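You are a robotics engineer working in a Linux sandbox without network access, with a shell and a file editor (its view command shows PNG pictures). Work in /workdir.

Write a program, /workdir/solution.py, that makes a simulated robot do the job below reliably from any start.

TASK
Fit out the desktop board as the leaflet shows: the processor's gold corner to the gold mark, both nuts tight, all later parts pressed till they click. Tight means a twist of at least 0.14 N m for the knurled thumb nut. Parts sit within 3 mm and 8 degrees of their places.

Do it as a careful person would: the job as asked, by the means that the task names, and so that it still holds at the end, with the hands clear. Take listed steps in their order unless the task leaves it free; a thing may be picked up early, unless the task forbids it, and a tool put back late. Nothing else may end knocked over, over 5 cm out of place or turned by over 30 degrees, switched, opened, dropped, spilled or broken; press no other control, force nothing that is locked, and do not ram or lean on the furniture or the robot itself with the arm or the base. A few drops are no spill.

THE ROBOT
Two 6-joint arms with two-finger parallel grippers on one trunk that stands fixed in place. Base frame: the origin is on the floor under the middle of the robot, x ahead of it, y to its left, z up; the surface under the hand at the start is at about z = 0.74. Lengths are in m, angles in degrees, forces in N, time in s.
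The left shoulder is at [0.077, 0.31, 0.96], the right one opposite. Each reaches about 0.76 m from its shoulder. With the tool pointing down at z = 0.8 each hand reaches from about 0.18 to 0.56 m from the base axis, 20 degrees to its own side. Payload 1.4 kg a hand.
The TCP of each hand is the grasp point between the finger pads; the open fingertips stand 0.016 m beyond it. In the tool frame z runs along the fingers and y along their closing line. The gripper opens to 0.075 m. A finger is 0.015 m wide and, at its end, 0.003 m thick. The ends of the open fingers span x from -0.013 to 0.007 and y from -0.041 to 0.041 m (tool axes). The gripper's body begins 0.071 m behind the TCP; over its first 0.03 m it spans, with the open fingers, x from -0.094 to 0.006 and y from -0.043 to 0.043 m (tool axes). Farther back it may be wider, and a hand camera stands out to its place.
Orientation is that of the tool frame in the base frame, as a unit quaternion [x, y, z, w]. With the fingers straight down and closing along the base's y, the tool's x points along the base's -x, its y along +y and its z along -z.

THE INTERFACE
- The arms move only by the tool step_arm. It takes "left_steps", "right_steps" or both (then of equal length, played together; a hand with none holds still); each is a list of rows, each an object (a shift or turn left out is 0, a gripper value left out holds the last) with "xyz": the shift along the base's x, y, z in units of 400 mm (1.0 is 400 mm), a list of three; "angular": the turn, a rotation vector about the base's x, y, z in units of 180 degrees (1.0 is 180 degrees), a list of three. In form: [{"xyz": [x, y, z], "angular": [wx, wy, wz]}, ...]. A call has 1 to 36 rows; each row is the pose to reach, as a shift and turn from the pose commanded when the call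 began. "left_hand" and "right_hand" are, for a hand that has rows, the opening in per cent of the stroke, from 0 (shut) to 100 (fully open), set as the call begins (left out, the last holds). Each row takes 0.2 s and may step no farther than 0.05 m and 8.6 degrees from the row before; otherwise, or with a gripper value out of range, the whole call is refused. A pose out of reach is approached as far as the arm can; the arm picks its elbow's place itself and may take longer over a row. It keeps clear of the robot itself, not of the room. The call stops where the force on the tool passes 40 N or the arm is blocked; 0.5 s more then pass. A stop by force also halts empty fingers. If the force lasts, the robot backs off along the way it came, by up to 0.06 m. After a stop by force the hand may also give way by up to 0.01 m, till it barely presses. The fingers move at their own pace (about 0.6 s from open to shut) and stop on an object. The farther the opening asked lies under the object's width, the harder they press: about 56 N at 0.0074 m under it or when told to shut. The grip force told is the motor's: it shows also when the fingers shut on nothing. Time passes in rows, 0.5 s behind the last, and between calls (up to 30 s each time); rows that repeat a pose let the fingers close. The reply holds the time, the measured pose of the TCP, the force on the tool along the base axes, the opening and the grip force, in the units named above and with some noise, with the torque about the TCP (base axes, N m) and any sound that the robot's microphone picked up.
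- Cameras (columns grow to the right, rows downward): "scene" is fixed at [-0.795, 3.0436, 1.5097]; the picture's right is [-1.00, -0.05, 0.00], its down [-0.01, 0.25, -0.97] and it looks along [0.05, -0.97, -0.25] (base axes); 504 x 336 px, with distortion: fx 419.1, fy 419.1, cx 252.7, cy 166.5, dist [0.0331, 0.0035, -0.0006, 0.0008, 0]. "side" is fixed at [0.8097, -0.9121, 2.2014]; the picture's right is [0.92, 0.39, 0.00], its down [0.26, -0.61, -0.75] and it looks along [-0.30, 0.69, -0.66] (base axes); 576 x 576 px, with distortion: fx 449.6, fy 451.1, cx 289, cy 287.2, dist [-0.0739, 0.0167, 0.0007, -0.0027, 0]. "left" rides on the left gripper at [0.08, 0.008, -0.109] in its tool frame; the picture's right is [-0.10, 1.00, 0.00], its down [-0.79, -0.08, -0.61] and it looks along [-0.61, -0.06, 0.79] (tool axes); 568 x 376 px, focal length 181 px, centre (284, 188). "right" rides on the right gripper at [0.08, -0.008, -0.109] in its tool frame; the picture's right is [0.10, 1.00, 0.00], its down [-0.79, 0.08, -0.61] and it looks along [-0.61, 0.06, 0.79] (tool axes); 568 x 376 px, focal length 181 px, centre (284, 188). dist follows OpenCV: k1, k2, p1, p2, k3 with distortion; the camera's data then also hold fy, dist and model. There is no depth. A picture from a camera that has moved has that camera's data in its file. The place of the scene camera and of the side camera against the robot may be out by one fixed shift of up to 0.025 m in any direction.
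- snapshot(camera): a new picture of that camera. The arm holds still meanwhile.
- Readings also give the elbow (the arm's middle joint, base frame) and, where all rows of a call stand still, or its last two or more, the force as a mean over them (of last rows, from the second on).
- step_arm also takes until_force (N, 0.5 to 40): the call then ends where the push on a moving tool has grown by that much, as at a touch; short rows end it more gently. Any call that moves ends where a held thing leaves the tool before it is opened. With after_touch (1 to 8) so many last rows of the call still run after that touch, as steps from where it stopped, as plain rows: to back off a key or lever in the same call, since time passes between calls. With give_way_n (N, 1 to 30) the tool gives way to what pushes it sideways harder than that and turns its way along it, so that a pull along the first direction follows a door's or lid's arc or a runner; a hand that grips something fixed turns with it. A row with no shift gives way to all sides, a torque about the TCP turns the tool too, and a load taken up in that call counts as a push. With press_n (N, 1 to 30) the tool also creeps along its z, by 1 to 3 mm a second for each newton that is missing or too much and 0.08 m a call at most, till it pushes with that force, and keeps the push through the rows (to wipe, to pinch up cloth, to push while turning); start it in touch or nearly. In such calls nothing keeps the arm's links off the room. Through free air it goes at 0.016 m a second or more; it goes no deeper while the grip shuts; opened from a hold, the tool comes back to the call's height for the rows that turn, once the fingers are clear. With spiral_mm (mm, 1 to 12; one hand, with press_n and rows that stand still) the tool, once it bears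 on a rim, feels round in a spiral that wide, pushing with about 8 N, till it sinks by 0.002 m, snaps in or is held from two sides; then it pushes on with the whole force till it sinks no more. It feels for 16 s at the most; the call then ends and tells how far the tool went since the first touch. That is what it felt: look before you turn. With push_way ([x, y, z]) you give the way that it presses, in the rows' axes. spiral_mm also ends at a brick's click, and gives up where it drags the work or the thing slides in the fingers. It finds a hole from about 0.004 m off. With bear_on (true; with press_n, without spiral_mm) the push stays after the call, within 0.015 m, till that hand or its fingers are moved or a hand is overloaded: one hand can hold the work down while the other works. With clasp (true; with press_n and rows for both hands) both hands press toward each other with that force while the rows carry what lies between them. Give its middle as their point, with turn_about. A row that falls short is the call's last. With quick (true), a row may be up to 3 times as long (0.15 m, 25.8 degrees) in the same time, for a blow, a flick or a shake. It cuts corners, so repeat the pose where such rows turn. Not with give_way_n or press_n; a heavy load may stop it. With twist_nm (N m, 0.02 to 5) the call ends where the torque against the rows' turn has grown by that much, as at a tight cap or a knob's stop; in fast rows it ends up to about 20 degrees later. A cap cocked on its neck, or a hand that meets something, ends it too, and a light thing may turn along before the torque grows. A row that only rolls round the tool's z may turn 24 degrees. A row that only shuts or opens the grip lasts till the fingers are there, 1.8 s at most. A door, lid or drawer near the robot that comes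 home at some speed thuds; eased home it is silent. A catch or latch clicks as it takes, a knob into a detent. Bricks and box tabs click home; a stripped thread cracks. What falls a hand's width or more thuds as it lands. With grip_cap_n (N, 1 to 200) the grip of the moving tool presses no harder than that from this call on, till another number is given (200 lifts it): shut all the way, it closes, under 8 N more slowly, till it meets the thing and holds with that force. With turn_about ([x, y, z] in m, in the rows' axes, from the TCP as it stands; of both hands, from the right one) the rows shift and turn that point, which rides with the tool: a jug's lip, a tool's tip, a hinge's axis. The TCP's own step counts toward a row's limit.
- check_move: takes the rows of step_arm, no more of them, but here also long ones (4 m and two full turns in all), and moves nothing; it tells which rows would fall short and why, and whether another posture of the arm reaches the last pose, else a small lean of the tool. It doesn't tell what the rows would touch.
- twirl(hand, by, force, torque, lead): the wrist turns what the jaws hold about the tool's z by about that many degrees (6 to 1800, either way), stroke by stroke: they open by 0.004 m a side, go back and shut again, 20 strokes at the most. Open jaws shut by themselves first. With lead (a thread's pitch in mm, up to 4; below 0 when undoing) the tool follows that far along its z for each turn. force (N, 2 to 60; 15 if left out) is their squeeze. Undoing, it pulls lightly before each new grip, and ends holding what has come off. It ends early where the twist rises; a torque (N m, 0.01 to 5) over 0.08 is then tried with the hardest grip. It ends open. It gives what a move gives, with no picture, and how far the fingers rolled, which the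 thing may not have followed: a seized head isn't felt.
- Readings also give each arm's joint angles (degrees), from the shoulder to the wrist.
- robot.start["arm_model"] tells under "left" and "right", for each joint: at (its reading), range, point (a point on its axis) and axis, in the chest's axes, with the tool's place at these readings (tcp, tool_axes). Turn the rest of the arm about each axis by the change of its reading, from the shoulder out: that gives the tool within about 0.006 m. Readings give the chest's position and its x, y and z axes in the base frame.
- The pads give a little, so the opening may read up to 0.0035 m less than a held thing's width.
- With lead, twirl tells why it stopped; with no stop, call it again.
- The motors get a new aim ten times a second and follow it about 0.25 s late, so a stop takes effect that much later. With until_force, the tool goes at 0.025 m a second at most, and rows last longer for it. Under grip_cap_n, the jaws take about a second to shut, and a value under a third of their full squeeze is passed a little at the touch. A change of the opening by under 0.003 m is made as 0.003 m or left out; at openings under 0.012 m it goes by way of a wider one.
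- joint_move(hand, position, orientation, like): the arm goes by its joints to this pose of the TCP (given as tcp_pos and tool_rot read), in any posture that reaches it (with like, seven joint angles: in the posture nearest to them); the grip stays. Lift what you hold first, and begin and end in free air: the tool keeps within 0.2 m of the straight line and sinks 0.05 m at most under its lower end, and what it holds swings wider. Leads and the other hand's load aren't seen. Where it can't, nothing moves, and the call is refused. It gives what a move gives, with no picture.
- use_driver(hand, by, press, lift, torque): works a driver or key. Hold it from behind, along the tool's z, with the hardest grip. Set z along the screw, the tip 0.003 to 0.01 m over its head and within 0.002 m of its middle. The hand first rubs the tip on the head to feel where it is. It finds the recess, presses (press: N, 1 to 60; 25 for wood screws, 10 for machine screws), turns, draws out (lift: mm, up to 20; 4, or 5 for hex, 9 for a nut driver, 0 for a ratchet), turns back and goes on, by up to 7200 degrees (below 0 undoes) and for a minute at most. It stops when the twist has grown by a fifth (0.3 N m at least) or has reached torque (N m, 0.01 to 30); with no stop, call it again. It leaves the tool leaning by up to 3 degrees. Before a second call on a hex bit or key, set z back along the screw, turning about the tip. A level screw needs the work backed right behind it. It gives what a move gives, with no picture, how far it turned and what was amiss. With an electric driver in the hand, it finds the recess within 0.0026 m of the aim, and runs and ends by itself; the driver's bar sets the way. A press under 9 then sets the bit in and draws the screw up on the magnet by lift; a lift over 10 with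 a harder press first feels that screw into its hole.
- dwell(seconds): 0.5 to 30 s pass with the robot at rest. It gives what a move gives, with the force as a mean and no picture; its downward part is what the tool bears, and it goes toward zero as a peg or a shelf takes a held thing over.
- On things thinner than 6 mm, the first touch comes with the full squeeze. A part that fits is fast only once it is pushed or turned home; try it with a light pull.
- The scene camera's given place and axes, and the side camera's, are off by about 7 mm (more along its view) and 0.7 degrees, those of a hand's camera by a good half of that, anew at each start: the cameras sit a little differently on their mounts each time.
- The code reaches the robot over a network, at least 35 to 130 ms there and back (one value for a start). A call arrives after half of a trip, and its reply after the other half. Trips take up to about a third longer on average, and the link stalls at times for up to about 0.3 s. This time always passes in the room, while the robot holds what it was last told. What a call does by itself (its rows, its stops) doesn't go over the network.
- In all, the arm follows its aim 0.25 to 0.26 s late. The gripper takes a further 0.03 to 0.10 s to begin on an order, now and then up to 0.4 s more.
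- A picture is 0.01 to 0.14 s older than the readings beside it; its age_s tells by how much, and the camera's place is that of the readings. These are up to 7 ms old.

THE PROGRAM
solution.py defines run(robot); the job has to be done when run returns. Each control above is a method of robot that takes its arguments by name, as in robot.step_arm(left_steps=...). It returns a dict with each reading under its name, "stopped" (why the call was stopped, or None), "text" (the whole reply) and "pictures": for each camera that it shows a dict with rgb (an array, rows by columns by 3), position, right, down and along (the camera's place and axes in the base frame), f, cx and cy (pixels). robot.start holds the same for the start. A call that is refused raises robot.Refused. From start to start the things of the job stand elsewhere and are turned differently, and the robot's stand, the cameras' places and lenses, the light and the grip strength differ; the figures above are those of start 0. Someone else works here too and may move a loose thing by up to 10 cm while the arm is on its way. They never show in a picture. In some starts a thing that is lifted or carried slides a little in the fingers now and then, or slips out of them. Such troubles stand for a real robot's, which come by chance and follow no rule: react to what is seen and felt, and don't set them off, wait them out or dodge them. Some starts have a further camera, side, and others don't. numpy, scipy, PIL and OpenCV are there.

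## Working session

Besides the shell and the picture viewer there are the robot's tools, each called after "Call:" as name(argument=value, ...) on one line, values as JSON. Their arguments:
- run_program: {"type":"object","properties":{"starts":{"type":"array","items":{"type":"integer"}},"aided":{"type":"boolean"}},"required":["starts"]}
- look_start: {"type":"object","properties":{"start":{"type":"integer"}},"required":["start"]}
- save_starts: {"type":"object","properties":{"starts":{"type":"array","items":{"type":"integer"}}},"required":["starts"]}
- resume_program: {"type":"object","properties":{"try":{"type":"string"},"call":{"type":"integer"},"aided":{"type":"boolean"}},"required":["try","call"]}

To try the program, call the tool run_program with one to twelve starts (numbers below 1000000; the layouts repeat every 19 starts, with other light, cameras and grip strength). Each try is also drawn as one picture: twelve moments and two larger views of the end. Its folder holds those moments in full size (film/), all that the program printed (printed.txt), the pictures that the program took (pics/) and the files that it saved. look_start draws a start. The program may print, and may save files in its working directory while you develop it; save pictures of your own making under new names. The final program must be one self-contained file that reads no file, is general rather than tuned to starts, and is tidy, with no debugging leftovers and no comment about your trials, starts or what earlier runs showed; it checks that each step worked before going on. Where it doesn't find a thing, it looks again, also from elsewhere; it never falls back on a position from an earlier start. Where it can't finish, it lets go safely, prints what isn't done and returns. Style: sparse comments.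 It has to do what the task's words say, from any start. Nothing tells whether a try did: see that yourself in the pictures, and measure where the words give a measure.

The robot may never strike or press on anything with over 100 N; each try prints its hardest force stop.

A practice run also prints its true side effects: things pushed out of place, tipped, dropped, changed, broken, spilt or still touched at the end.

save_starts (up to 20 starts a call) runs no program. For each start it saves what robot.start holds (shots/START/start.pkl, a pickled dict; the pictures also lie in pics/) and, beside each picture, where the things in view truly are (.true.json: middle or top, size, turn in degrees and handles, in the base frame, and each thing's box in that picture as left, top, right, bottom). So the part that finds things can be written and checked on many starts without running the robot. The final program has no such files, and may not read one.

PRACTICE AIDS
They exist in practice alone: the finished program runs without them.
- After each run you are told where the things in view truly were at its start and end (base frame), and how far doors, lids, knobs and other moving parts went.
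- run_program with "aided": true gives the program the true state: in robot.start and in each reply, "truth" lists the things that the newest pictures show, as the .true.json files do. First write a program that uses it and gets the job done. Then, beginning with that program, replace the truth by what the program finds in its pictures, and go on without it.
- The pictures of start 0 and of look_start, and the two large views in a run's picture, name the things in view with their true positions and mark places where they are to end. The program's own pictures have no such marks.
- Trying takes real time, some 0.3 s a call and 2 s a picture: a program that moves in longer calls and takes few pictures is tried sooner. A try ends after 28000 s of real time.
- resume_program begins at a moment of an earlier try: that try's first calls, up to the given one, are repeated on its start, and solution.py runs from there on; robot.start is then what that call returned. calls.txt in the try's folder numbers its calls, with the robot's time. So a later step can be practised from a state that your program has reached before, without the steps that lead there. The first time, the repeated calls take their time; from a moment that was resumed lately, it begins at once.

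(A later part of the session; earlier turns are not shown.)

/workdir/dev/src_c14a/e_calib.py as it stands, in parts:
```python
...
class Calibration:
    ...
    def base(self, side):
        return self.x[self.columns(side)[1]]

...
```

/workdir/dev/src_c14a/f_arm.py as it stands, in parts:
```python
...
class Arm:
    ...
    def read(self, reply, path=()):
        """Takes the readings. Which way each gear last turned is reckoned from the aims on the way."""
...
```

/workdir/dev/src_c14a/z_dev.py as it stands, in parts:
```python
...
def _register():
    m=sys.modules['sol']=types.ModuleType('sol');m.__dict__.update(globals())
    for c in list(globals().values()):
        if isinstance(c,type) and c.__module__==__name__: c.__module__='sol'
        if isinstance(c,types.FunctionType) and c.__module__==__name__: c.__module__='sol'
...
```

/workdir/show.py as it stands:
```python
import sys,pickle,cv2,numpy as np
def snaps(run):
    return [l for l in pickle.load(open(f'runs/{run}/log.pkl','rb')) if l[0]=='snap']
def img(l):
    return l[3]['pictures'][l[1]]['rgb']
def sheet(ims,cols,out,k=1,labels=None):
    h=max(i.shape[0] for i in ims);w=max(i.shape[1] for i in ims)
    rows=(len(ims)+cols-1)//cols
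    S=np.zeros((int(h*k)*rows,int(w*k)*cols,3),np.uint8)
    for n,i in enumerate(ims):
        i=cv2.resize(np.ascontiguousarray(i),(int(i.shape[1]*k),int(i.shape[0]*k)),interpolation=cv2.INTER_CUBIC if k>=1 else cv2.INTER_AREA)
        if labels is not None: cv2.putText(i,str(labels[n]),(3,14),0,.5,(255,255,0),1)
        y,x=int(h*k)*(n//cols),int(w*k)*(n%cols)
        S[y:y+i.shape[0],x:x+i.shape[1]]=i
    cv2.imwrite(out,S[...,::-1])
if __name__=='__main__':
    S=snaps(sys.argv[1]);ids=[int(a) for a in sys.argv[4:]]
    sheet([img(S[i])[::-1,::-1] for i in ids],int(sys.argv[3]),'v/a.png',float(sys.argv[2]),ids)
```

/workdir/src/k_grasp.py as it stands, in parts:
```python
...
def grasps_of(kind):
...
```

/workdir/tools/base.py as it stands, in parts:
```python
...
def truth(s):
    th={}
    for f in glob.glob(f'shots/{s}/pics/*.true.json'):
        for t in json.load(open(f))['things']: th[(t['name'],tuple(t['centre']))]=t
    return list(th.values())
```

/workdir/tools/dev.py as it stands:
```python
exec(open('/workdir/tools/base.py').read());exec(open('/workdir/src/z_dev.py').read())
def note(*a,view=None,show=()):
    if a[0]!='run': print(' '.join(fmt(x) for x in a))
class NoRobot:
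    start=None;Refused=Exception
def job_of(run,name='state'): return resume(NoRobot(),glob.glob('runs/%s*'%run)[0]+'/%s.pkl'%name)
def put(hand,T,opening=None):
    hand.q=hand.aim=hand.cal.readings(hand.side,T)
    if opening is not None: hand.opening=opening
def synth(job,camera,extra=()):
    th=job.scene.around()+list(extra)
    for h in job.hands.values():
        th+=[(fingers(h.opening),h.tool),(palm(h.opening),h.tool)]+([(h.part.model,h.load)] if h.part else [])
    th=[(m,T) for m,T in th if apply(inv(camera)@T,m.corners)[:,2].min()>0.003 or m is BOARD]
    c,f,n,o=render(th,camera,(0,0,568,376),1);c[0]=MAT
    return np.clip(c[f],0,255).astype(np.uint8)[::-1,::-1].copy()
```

Call:
run_program(starts=[38,39,40,43,44,47,48,49])

```text
start 38: the program did not end by itself; ended at 4387 s after 2064 calls; force stops 20, the hardest at 40 N; side effects: none; picture: runs/037_start38/film.png
truly, at the start (base frame, m): desktop processor middle [0.407, -0.19, 0.756], turned -89.0 degrees; socket frame middle [0.417, -0.317, 0.757], turned -89.0 degrees; finned cooler middle [0.392, -0.056, 0.757], turned -97.0 degrees; knurled thumb nut middle [0.735, -0.017, 0.752], turned -45.0 degrees; knurled thumb nut middle [0.62, -0.183, 0.752], turned -167.0 degrees; cooler fan middle [0.595, -0.271, 0.747], turned 56.0 degrees; red memory stick middle [0.435, 0.401, 0.763], turned -91.0 degrees; red memory stick middle [0.435, 0.355, 0.763], turned -91.0 degrees; stick drive middle [0.488, -0.204, 0.755], turned -89.0 degrees; drive heat sink middle [0.493, -0.314, 0.758], turned -89.0 degrees; long heat sink middle [0.702, -0.185, 0.747], turned 73.0 degrees; long heat sink middle [0.376, 0.062, 0.747], turned 50.0 degrees; twin fan video card middle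 [0.647, 0.318, 0.781], turned -91.0 degrees; fast network card middle [0.44, 0.233, 0.75], turned -141.0 degrees; wireless module middle [0.422, 0.147, 0.747], turned 1.0 degrees; security module middle [0.356, 0.237, 0.749], turned 31.0 degrees
truly, at the end (base frame, m): desktop processor middle [0.514, 0.01, 0.76], turned -90.0 degrees; socket frame middle [0.514, 0.01, 0.758], turned -91.0 degrees; finned cooler middle [0.513, 0.01, 0.781], turned -90.0 degrees; knurled thumb nut middle [0.735, -0.017, 0.752], turned -45.0 degrees; knurled thumb nut middle [0.62, -0.183, 0.752], turned -167.0 degrees; cooler fan middle [0.513, 0.01, 0.802], turned 180.0 degrees; red memory stick middle [0.509, 0.169, 0.748], turned 177.0 degrees; red memory stick middle [0.52, 0.131, 0.773], turned -90.0 degrees; stick drive middle [0.358, 0.164, 0.742], turned -90.0 degrees; drive heat sink middle [0.576, 0.005, 0.766], turned -90.0 degrees; long heat sink middle [0.436, -0.314, 0.765], turned -1.0 degrees; long heat sink middle [0.453, -0.023, 0.768], turned -90.0 degrees; square heat sink middle [0.712, 0.308, 0.747], turned 173.0 degrees; twin fan video card middle [0.647, 0.317, 0.781], turned -91.0 degrees; fast network card middle [0.518, -0.333, 0.756], turned 3.0 degrees; wireless module middle [0.423, 0.137, 0.747], turned 2.0 degrees
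Trouble with the thumb nut: the thumb nut lies out of reach
Trouble with the thumb nut: the thumb nut lies out of reach
Trouble with the thumb nut: the thumb nut lies out of reach
Trouble with the square heat sink: the left arm met something on its way
Trouble with the square heat sink: the square heat sink could not be picked up
Trouble with the square heat sink: the square heat sink could not be picked up
Trouble with the long heat sink: the right arm met something on its way
Trouble with the stick drive: the right arm met something on its way
Trouble with the buzzer: there is no way to get the buzzer to its place
Trouble with the buzzer: the buzzer could not be picked up
Trouble with the buzzer: the buzzer lies out of reach
Trouble with the wireless module: the wireless module could not be picked up
Trouble with the wireless module: the wireless module could not be picked up
Trouble with the wireless module: the wireless module was not found

start 39: the program did not end by itself; ended at 5554 s after 2311 calls; force stops 1, the hardest at 40 N; side effects: none; picture: runs/037_start39/film.png
truly, at the start (base frame, m): desktop processor middle [0.404, -0.282, 0.756], turned -93.0 degrees; socket frame middle [0.404, -0.409, 0.757], turned -93.0 degrees; finned cooler middle [0.572, -0.335, 0.757], turned -87.0 degrees; knurled thumb nut middle [0.698, -0.263, 0.752], turned -160.0 degrees; knurled thumb nut middle [0.363, -0.155, 0.752], turned -63.0 degrees; cooler fan middle [0.742, -0.361, 0.747], turned 123.0 degrees; red memory stick middle [0.428, 0.293, 0.763], turned -93.0 degrees; red memory stick middle [0.425, 0.248, 0.763], turned -93.0 degrees; stick drive middle [0.483, -0.302, 0.755], turned -93.0 degrees; drive heat sink middle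 [0.48, -0.412, 0.758], turned -93.0 degrees; long heat sink middle [0.585, -0.241, 0.747], turned 30.0 degrees; long heat sink middle [0.362, -0.002, 0.747], turned -30.0 degrees; square heat sink middle [0.573, 0.325, 0.75], turned 84.0 degrees; twin fan video card middle [0.635, 0.201, 0.781], turned -93.0 degrees; fast network card middle [0.443, 0.335, 0.747], turned -175.0 degrees; wireless module middle [0.353, -0.077, 0.744], turned -29.0 degrees
truly, at the end (base frame, m): desktop processor middle [0.514, -0.09, 0.76], turned -90.0 degrees; socket frame middle [0.514, -0.09, 0.758], turned -90.0 degrees; finned cooler middle [0.514, -0.09, 0.781], turned -91.0 degrees; knurled thumb nut middle [0.514, -0.148, 0.784], turned 46.0 degrees; knurled thumb nut middle [0.514, -0.032, 0.784], turned 89.0 degrees; cooler fan middle [0.761, -0.395, 0.748], turned 115.0 degrees; red memory stick middle [0.52, 0.031, 0.773], turned -90.0 degrees; red memory stick middle [0.52, 0.011, 0.773], turned -90.0 degrees; stick drive middle [0.383, -0.19, 0.742], turned -101.0 degrees; drive heat sink middle [0.385, -0.251, 0.75], turned 79.0 degrees; long heat sink middle [0.453, -0.123, 0.768], turned 90.0 degrees; long heat sink middle [0.453, -0.057, 0.768], turned -90.0 degrees; square heat sink middle [0.624, -0.037, 0.763], turned 0.0 degrees; twin fan video card middle [0.636, 0.2, 0.781], turned -94.0 degrees; fast network card middle [0.609, -0.158, 0.783], turned -89.0 degrees; wireless module middle [0.375, -0.182, 0.748], turned -91.0 degrees
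Trouble with the thumb nut: the thumb nut was not found
Trouble with the fan: the right arm met something on its way
Trouble with the fan: the fan lies out of reach
Trouble with the fan: the fan lies out of reach
Trouble with the clock cell: there is no way to get the clock cell to its place
Trouble with the clock cell: the clock cell could not be picked up
Trouble with the clock cell: there is no way to get the clock cell to its place
Trouble with the stick drive: the stick drive could not be picked up
Trouble with the stick drive: the stick drive lies out of reach
Trouble with the stick drive: the stick drive lies out of reach
Trouble with the security module: there is no way to get the security module to its place
Trouble with the security module: the security module could not be picked up

start 40: the program ran to its end; ended at 6646 s after 3002 calls; force stops 4, the hardest at 40 N; side effects: none; picture: runs/037_start40/film.png
truly, at the start (base frame, m): desktop processor middle [0.405, -0.244, 0.756], turned -87.0 degrees; socket frame middle [0.419, -0.37, 0.757], turned -87.0 degrees; finned cooler middle [0.639, -0.194, 0.757], turned 88.0 degrees; knurled thumb nut middle [0.603, -0.347, 0.752], turned 35.0 degrees; cooler fan middle [0.778, -0.393, 0.747], turned -141.0 degrees; red memory stick middle [0.397, 0.346, 0.763], turned -89.0 degrees; red memory stick middle [0.398, 0.3, 0.763], turned -89.0 degrees; stick drive middle [0.486, -0.256, 0.755], turned -87.0 degrees; drive heat sink middle [0.495, -0.365, 0.758], turned -87.0 degrees; long heat sink middle [0.637, -0.406, 0.747], turned 20.0 degrees; long heat sink middle [0.282, 0.268, 0.747], turned 92.0 degrees; square heat sink middle [0.609, 0.147, 0.75], turned -164.0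 degrees; twin fan video card middle [0.611, 0.271, 0.781], turned -89.0 degrees; fast network card middle [0.47, 0.263, 0.753], turned -13.0 degrees; wireless module middle [0.321, 0.066, 0.744], turned -88.0 degrees; security module middle [0.317, 0.131, 0.744], turned 108.0 degrees
truly, at the end (base frame, m): desktop processor middle [0.338, -0.163, 0.743], turned -180.0 degrees; socket frame middle [0.464, -0.04, 0.758], turned -90.0 degrees; finned cooler middle [0.464, -0.041, 0.78], turned 90.0 degrees; knurled thumb nut middle [0.603, -0.347, 0.752], turned 35.0 degrees; cooler fan middle [0.778, -0.393, 0.747], turned -141.0 degrees; red memory stick middle [0.754, 0.309, 0.743], turned 132.0 degrees; red memory stick middle [0.626, 0.309, 0.76], turned 35.0 degrees; stick drive middle [0.526, -0.045, 0.758], turned -90.0 degrees; drive heat sink middle [0.526, -0.045, 0.766], turned -90.0 degrees; long heat sink middle [0.51, 0.23, 0.776], turned -165.0 degrees; long heat sink middle [0.337, -0.33, 0.752], turned -26.0 degrees; square heat sink middle [0.574, 0.013, 0.763], turned 180.0 degrees; twin fan video card middle [0.612, -0.069, 0.791], turned -90.0 degrees; fast network card middle [0.559, -0.108, 0.783], turned -89.0 degrees; wireless module middle [0.351, -0.215, 0.747], turned -86.0 degrees; small memory board middle [0.338, -0.536, 0.755], turned -90.0 degrees
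Trouble with the fan: the fan lies out of reach
Trouble with the fan: the fan lies out of reach
Trouble with the fan: the fan lies out of reach
Trouble with the clock cell: the clock cell could not be picked up
Trouble with the clock cell: the clock cell could not be picked up
Trouble with the memory stick: the memory stick could not be picked up
Trouble with the memory stick: the memory stick lies out of reach
Trouble with the memory stick: the memory stick lies out of reach
Trouble with the memory stick: the memory stick could not be picked up
Trouble with the memory stick: the memory stick could not be picked up
Trouble with the memory stick: the memory stick was not found
Trouble with the start button: the left arm met something on its way
Trouble with the start button: the start button could not be picked up
PROC:230 sock:41 cool:79 THUM:390 FAN:9 squa:45 LONG:230 LONG:230 CLOC:140 stic:64 driv:32 MEMO:89 MEMO:205 SECU:230 BUZZ:230 STAR:230 WIRE:230 netw:60 vide:141

start 43: the program did not end by itself; ended at 4119 s after 1992 calls; force stops 0; side effects: none; picture: runs/037_start43/film.png
truly, at the start (base frame, m): desktop processor middle [0.42, -0.32, 0.756], turned -103.0 degrees; socket frame middle [0.398, -0.445, 0.757], turned -103.0 degrees; finned cooler middle [0.59, -0.433, 0.757], turned 91.0 degrees; knurled thumb nut middle [0.641, -0.228, 0.752], turned 175.0 degrees; knurled thumb nut middle [0.509, -0.238, 0.752], turned -97.0 degrees; cooler fan middle [0.656, -0.292, 0.747], turned 92.0 degrees; red memory stick middle [0.438, 0.294, 0.763], turned -95.0 degrees; red memory stick middle [0.434, 0.248, 0.763], turned -95.0 degrees; stick drive middle [0.495, -0.353, 0.755], turned -103.0 degrees; drive heat sink middle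 [0.472, -0.461, 0.758], turned -103.0 degrees; long heat sink middle [0.73, -0.439, 0.747], turned -24.0 degrees; long heat sink middle [0.349, 0.17, 0.752], turned 102.0 degrees; square heat sink middle [0.602, 0.283, 0.752], turned -18.0 degrees; twin fan video card middle [0.643, 0.197, 0.781], turned -95.0 degrees; fast network card middle [0.365, -0.031, 0.745], turned 127.0 degrees; wireless module middle [0.529, 0.22, 0.749], turned 138.0 degrees
truly, at the end (base frame, m): desktop processor middle [0.514, -0.09, 0.76], turned -90.0 degrees; socket frame middle [0.514, -0.09, 0.758], turned -90.0 degrees; finned cooler middle [0.514, -0.09, 0.781], turned 89.0 degrees; knurled thumb nut middle [0.514, -0.148, 0.784], turned -23.0 degrees; cooler fan middle [0.514, -0.09, 0.802], turned 180.0 degrees; red memory stick middle [0.52, 0.031, 0.773], turned -90.0 degrees; red memory stick middle [0.52, 0.011, 0.773], turned -90.0 degrees; stick drive middle [0.576, -0.095, 0.758], turned -90.0 degrees; drive heat sink middle [0.576, -0.095, 0.766], turned 90.0 degrees; long heat sink middle [0.453, -0.057, 0.768], turned 90.0 degrees; long heat sink middle [0.453, -0.123, 0.768], turned 90.0 degrees; square heat sink middle [0.624, -0.037, 0.764], turned 0.0 degrees; twin fan video card middle [0.643, 0.197, 0.781], turned -95.0 degrees; fast network card middle [0.609, -0.158, 0.783], turned -89.0 degrees; wireless module middle [0.62, -0.089, 0.772], turned -89.0 degrees; security module middle [0.467, 0.142, 0.749], turned -87.0 degrees
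Trouble with the square heat sink: the square heat sink could not be picked up
Trouble with the buzzer: there is no way to get the buzzer to its place
Trouble with the buzzer: there is no way to get the buzzer to its place
Trouble with the buzzer: there is no way to get the buzzer to its place

start 44: the program ran to its end; ended at 6052 s after 2502 calls; force stops 1, the hardest at 40 N; side effects: none; picture: runs/037_start44/film.png
truly, at the start (base frame, m): desktop processor middle [0.345, -0.293, 0.756], turned -90.0 degrees; socket frame middle [0.352, -0.42, 0.757], turned -90.0 degrees; finned cooler middle [0.325, -0.126, 0.757], turned 84.0 degrees; knurled thumb nut middle [0.575, -0.282, 0.752], turned 156.0 degrees; knurled thumb nut middle [0.651, -0.232, 0.752], turned -140.0 degrees; cooler fan middle [0.518, -0.364, 0.747], turned 105.0 degrees; red memory stick middle [0.388, 0.291, 0.763], turned -90.0 degrees; red memory stick middle [0.388, 0.245, 0.763], turned -90.0 degrees; stick drive middle [0.425, -0.309, 0.755], turned -90.0 degrees; drive heat sink middle [0.428, -0.419, 0.758], turned -90.0 degrees; long heat sink middle [0.641, -0.305, 0.747], turned -134.0 degrees; long heat sink middle [0.289, 0.153, 0.75], turned 24.0 degrees; square heat sink middle [0.661, 0.24, 0.747], turned 16.0 degrees; twin fan video card middle [0.601, 0.211, 0.781], turned -90.0 degrees; fast network card middle [0.417, 0.15, 0.75], turned 174.0 degrees; wireless module middle [0.395, 0.097, 0.748], turned -164.0 degrees
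truly, at the end (base frame, m): desktop processor middle [0.464, -0.09, 0.76], turned -90.0 degrees; socket frame middle [0.464, -0.09, 0.758], turned -90.0 degrees; finned cooler middle [0.463, -0.089, 0.781], turned 90.0 degrees; knurled thumb nut middle [0.464, -0.148, 0.784], turned 90.0 degrees; knurled thumb nut middle [0.464, -0.032, 0.784], turned 1.0 degrees; cooler fan middle [0.463, -0.089, 0.802], turned -90.0 degrees; red memory stick middle [0.47, 0.031, 0.773], turned -90.0 degrees; red memory stick middle [0.47, 0.011, 0.773], turned -90.0 degrees; stick drive middle [0.336, -0.187, 0.742], turned -88.0 degrees; drive heat sink middle [0.338, -0.162, 0.749], turned -88.0 degrees; long heat sink middle [0.489, -0.263, 0.752], turned -88.0 degrees; long heat sink middle [0.334, -0.24, 0.768], turned 94.0 degrees; square heat sink middle [0.675, 0.238, 0.748], turned 12.0 degrees; twin fan video card middle [0.661, 0.203, 0.762], turned -93.0 degrees; fast network card middle [0.559, -0.158, 0.783], turned -90.0 degrees; wireless module middle [0.57, -0.089, 0.772], turned -90.0 degrees
Trouble with the thumb nut: the thumb nut cannot be made out in the fingers
Trouble with the square heat sink: the square heat sink could not be picked up
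Trouble with the long heat sink: the long heat sink cannot be made out in the fingers
Trouble with the long heat sink: the long heat sink could not be picked up
Trouble with the long heat sink: the long heat sink was not found
Trouble with the buzzer: the right arm met something on its way
Trouble with the start button: there is no way to get the start button to its place
Trouble with the network card: there is no way to get the network card to its place
Trouble with the video card: the video card lies out of reach
Trouble with the video card: the video card lies out of reach
Trouble with the video card: the video card lies out of reach
proc:32 sock:32 cool:38 thum:109 thum:174 thum:13 fan:37 SQUA:230 LONG:230 LONG:230 cloc:31 STIC:230 DRIV:230 memo:61 memo:27 secu:71 BUZZ:230 STAR:230 wire:51 netw:133 VIDE:20

start 47: the program did not end by itself; ended at 4183 s after 1667 calls; force stops 1, the hardest at 40 N; side effects: none; picture: runs/037_start47/film.png
truly, at the start (base frame, m): desktop processor middle [0.345, -0.293, 0.756], turned -90.0 degrees; socket frame middle [0.352, -0.42, 0.757], turned -90.0 degrees; finned cooler middle [0.556, -0.312, 0.757], turned -99.0 degrees; knurled thumb nut middle [0.647, -0.42, 0.752], turned -10.0 degrees; knurled thumb nut middle [0.31, -0.12, 0.752], turned -12.0 degrees; cooler fan middle [0.787, -0.34, 0.747], turned 28.0 degrees; red memory stick middle [0.406, 0.287, 0.763], turned -90.0 degrees; red memory stick middle [0.406, 0.241, 0.763], turned -90.0 degrees; stick drive middle [0.425, -0.309, 0.755], turned -90.0 degrees; drive heat sink middle [0.428, -0.419, 0.758], turned -90.0 degrees; long heat sink middle [0.683, -0.311, 0.747], turned 107.0 degrees; long heat sink middle [0.631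, 0.1, 0.751], turned 41.0 degrees; square heat sink middle [0.559, 0.171, 0.752], turned -173.0 degrees; twin fan video card middle [0.619, 0.21, 0.781], turned -90.0 degrees; fast network card middle [0.429, 0.11, 0.749], turned 124.0 degrees; wireless module middle [0.357, -0.021, 0.744], turned 34.0 degrees
truly, at the end (base frame, m): desktop processor middle [0.464, -0.09, 0.76], turned -90.0 degrees; socket frame middle [0.464, -0.09, 0.758], turned -90.0 degrees; finned cooler middle [0.464, -0.089, 0.781], turned 89.0 degrees; knurled thumb nut middle [0.647, -0.42, 0.752], turned -10.0 degrees; knurled thumb nut middle [0.464, -0.032, 0.784], turned 29.0 degrees; cooler fan middle [0.787, -0.34, 0.747], turned 28.0 degrees; red memory stick middle [0.47, 0.031, 0.773], turned -90.0 degrees; red memory stick middle [0.47, 0.011, 0.773], turned -90.0 degrees; stick drive middle [0.526, -0.095, 0.758], turned -90.0 degrees; drive heat sink middle [0.526, -0.095, 0.766], turned -90.0 degrees; long heat sink middle [0.403, -0.057, 0.768], turned 90.0 degrees; long heat sink middle [0.331, -0.263, 0.752], turned 11.0 degrees; square heat sink middle [0.574, -0.037, 0.763], turned -90.0 degrees; clock cell middle [0.565, 0.127, 0.755], turned -89.0 degrees; twin fan video card middle [0.578, 0.213, 0.757], turned -94.0 degrees; fast network card middle [0.433, 0.108, 0.749], turned 121.0 degrees
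Trouble with the thumb nut: the thumb nut was not found
Trouble with the thumb nut: the thumb nut was not found
Trouble with the thumb nut: the thumb nut was not found
Trouble with the fan: the fan lies out of reach
Trouble with the fan: the fan lies out of reach
Trouble with the fan: the fan lies out of reach
Trouble with the long heat sink: the left arm met something on its way
Trouble with the long heat sink: the long heat sink could not be picked up
Trouble with the clock cell: the clock cell could not be picked up
Trouble with the clock cell: the clock cell lies out of reach
Trouble with the clock cell: the clock cell lies out of reach
Trouble with the buzzer: the buzzer lies out of reach
Trouble with the buzzer: the buzzer lies out of reach
Trouble with the buzzer: the buzzer lies out of reach
Trouble with the start button: there is no way to get the start button to its place

start 48: the program did not end by itself; ended at 5719 s after 2545 calls; force stops 2, the hardest at 54 N; side effects: none; picture: runs/037_start48/film.png
truly, at the start (base frame, m): desktop processor middle [0.326, -0.299, 0.756], turned -85.0 degrees; socket frame middle [0.343, -0.425, 0.757], turned -85.0 degrees; finned cooler middle [0.52, -0.364, 0.757], turned -90.0 degrees; knurled thumb nut middle [0.298, -0.117, 0.752], turned 42.0 degrees; knurled thumb nut middle [0.786, -0.314, 0.752], turned -78.0 degrees; cooler fan middle [0.619, -0.386, 0.747], turned 134.0 degrees; red memory stick middle [0.388, 0.291, 0.763], turned -90.0 degrees; red memory stick middle [0.388, 0.245, 0.763], turned -90.0 degrees; stick drive middle [0.407, -0.308, 0.755], turned -85.0 degrees; drive heat sink middle [0.419, -0.418, 0.758], turned -85.0 degrees; long heat sink middle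 [0.561, -0.483, 0.747], turned 77.0 degrees; long heat sink middle [0.349, -0.073, 0.747], turned -71.0 degrees; square heat sink middle [0.686, 0.27, 0.747], turned 61.0 degrees; twin fan video card middle [0.601, 0.211, 0.781], turned -90.0 degrees; fast network card middle [0.625, 0.092, 0.745], turned -152.0 degrees; wireless module middle [0.317, -0.005, 0.744], turned 101.0 degrees
truly, at the end (base frame, m): desktop processor middle [0.464, -0.09, 0.76], turned -89.0 degrees; socket frame middle [0.464, -0.09, 0.758], turned -90.0 degrees; finned cooler middle [0.463, -0.09, 0.781], turned 90.0 degrees; knurled thumb nut middle [0.464, -0.032, 0.784], turned 137.0 degrees; knurled thumb nut middle [0.786, -0.314, 0.752], turned -78.0 degrees; cooler fan middle [0.463, -0.09, 0.802], turned -90.0 degrees; red memory stick middle [0.47, 0.031, 0.773], turned -90.0 degrees; red memory stick middle [0.47, 0.011, 0.773], turned -90.0 degrees; stick drive middle [0.411, -0.265, 0.747], turned 0.0 degrees; drive heat sink middle [0.331, -0.268, 0.754], turned -55.0 degrees; long heat sink middle [0.512, 0.219, 0.757], turned -90.0 degrees; long heat sink middle [0.511, 0.334, 0.747], turned 1.0 degrees; square heat sink middle [0.574, -0.037, 0.763], turned 90.0 degrees; clock cell middle [0.545, 0.134, 0.755], turned -89.0 degrees; twin fan video card middle [0.602, 0.219, 0.781], turned -90.0 degrees; fast network card middle [0.559, -0.158, 0.783], turned -89.0 degrees
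Trouble with the thumb nut: the thumb nut was not found
Trouble with the thumb nut: the thumb nut lies out of reach
Trouble with the thumb nut: the thumb nut lies out of reach
Trouble with the clock cell: the clock cell could not be picked up
Trouble with the clock cell: the clock cell could not be picked up
Trouble with the buzzer: there is no way to get the buzzer to its place
Trouble with the network card: the network card could not be picked up

start 49: the program ran to its end; ended at 7523 s after 2991 calls; force stops 0; side effects: desktop security on the floor; picture: runs/037_start49/film.png
truly, at the start (base frame, m): desktop processor middle [0.445, -0.26, 0.756], turned -95.0 degrees; socket frame middle [0.442, -0.387, 0.757], turned -95.0 degrees; finned cooler middle [0.63, -0.323, 0.757], turned -79.0 degrees; knurled thumb nut middle [0.704, -0.344, 0.752], turned 133.0 degrees; knurled thumb nut middle [0.421, 0.001, 0.752], turned -137.0 degrees; cooler fan middle [0.787, -0.341, 0.747], turned 80.0 degrees; red memory stick middle [0.488, 0.341, 0.763], turned -90.0 degrees; red memory stick middle [0.488, 0.295, 0.763], turned -90.0 degrees; stick drive middle [0.524, -0.283, 0.755], turned -95.0 degrees; drive heat sink middle [0.517, -0.393, 0.758], turned -95.0 degrees; long heat sink middle [0.618, -0.446, 0.747], turned -163.0 degrees; long heat sink middle [0.381, 0.265, 0.747], turned -114.0 degrees; square heat sink middle [0.428, 0.09, 0.747], turned -81.0 degrees; twin fan video card middle [0.701, 0.261, 0.781], turned -90.0 degrees; fast network card middle [0.532, 0.15, 0.748], turned 141.0 degrees; wireless module middle [0.602, 0.126, 0.749], turned 77.0 degrees
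truly, at the end (base frame, m): desktop processor middle [0.564, -0.04, 0.76], turned -90.0 degrees; socket frame middle [0.564, -0.04, 0.758], turned -90.0 degrees; finned cooler middle [0.564, -0.04, 0.781], turned -91.0 degrees; knurled thumb nut middle [0.564, 0.018, 0.784], turned 142.0 degrees; knurled thumb nut middle [0.564, -0.098, 0.784], turned -116.0 degrees; cooler fan middle [0.787, -0.341, 0.747], turned 80.0 degrees; red memory stick middle [0.341, 0.188, 0.753], turned 140.0 degrees; red memory stick middle [0.57, 0.061, 0.773], turned -90.0 degrees; stick drive middle [0.414, -0.337, 0.751], turned -112.0 degrees; drive heat sink middle [0.485, -0.239, 0.75], turned -94.0 degrees; long heat sink middle [0.417, -0.26, 0.755], turned -52.0 degrees; long heat sink middle [0.503, -0.007, 0.768], turned -89.0 degrees; square heat sink middle [0.674, 0.013, 0.763], turned -89.0 degrees; twin fan video card middle [0.712, -0.069, 0.791], turned -90.0 degrees; fast network card middle [0.522, 0.125, 0.749], turned -171.0 degrees; wireless module middle [0.461, -0.23, 0.754], turned -88.0 degrees
Trouble with the thumb nut: the thumb nut lies out of reach
Trouble with the fan: the fan lies out of reach
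Trouble with the fan: the fan lies out of reach
Trouble with the fan: the fan lies out of reach
Trouble with the clock cell: the clock cell lies out of reach
Trouble with the clock cell: the clock cell lies out of reach
Trouble with the clock cell: the clock cell was not found
Trouble with the stick drive: the stick drive could not be picked up
Trouble with the stick drive: the stick drive lies out of reach
Trouble with the stick drive: the stick drive lies out of reach
Trouble with the drive heat sink: the drive heat sink could not be picked up
Trouble with the drive heat sink: the drive heat sink was not found
Trouble with the drive heat sink: the drive heat sink was not found
Trouble with the memory stick: the memory stick could not be picked up
Trouble with the memory stick: the memory stick could not be picked up
Trouble with the memory stick: the memory stick could not be picked up
Trouble with the buzzer: the buzzer lies out of reach
Trouble with the start button: the start button could not be picked up
Trouble with the start button: the start button was not found
Trouble with the wireless module: there is no way to get the wireless module to its place
Trouble with the network card: the network card was not found
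Trouble with the network card: the network card could not be picked up
proc:75 sock:31 cool:44 thum:210 thum:193 thum:13 FAN:9 squa:43 long:80 LONG:230 CLOC:155 STIC:108 DRIV:225 memo:130 MEMO:211 SECU:230 buzz:103 STAR:230 WIRE:230 NETW:230 vide:163
```

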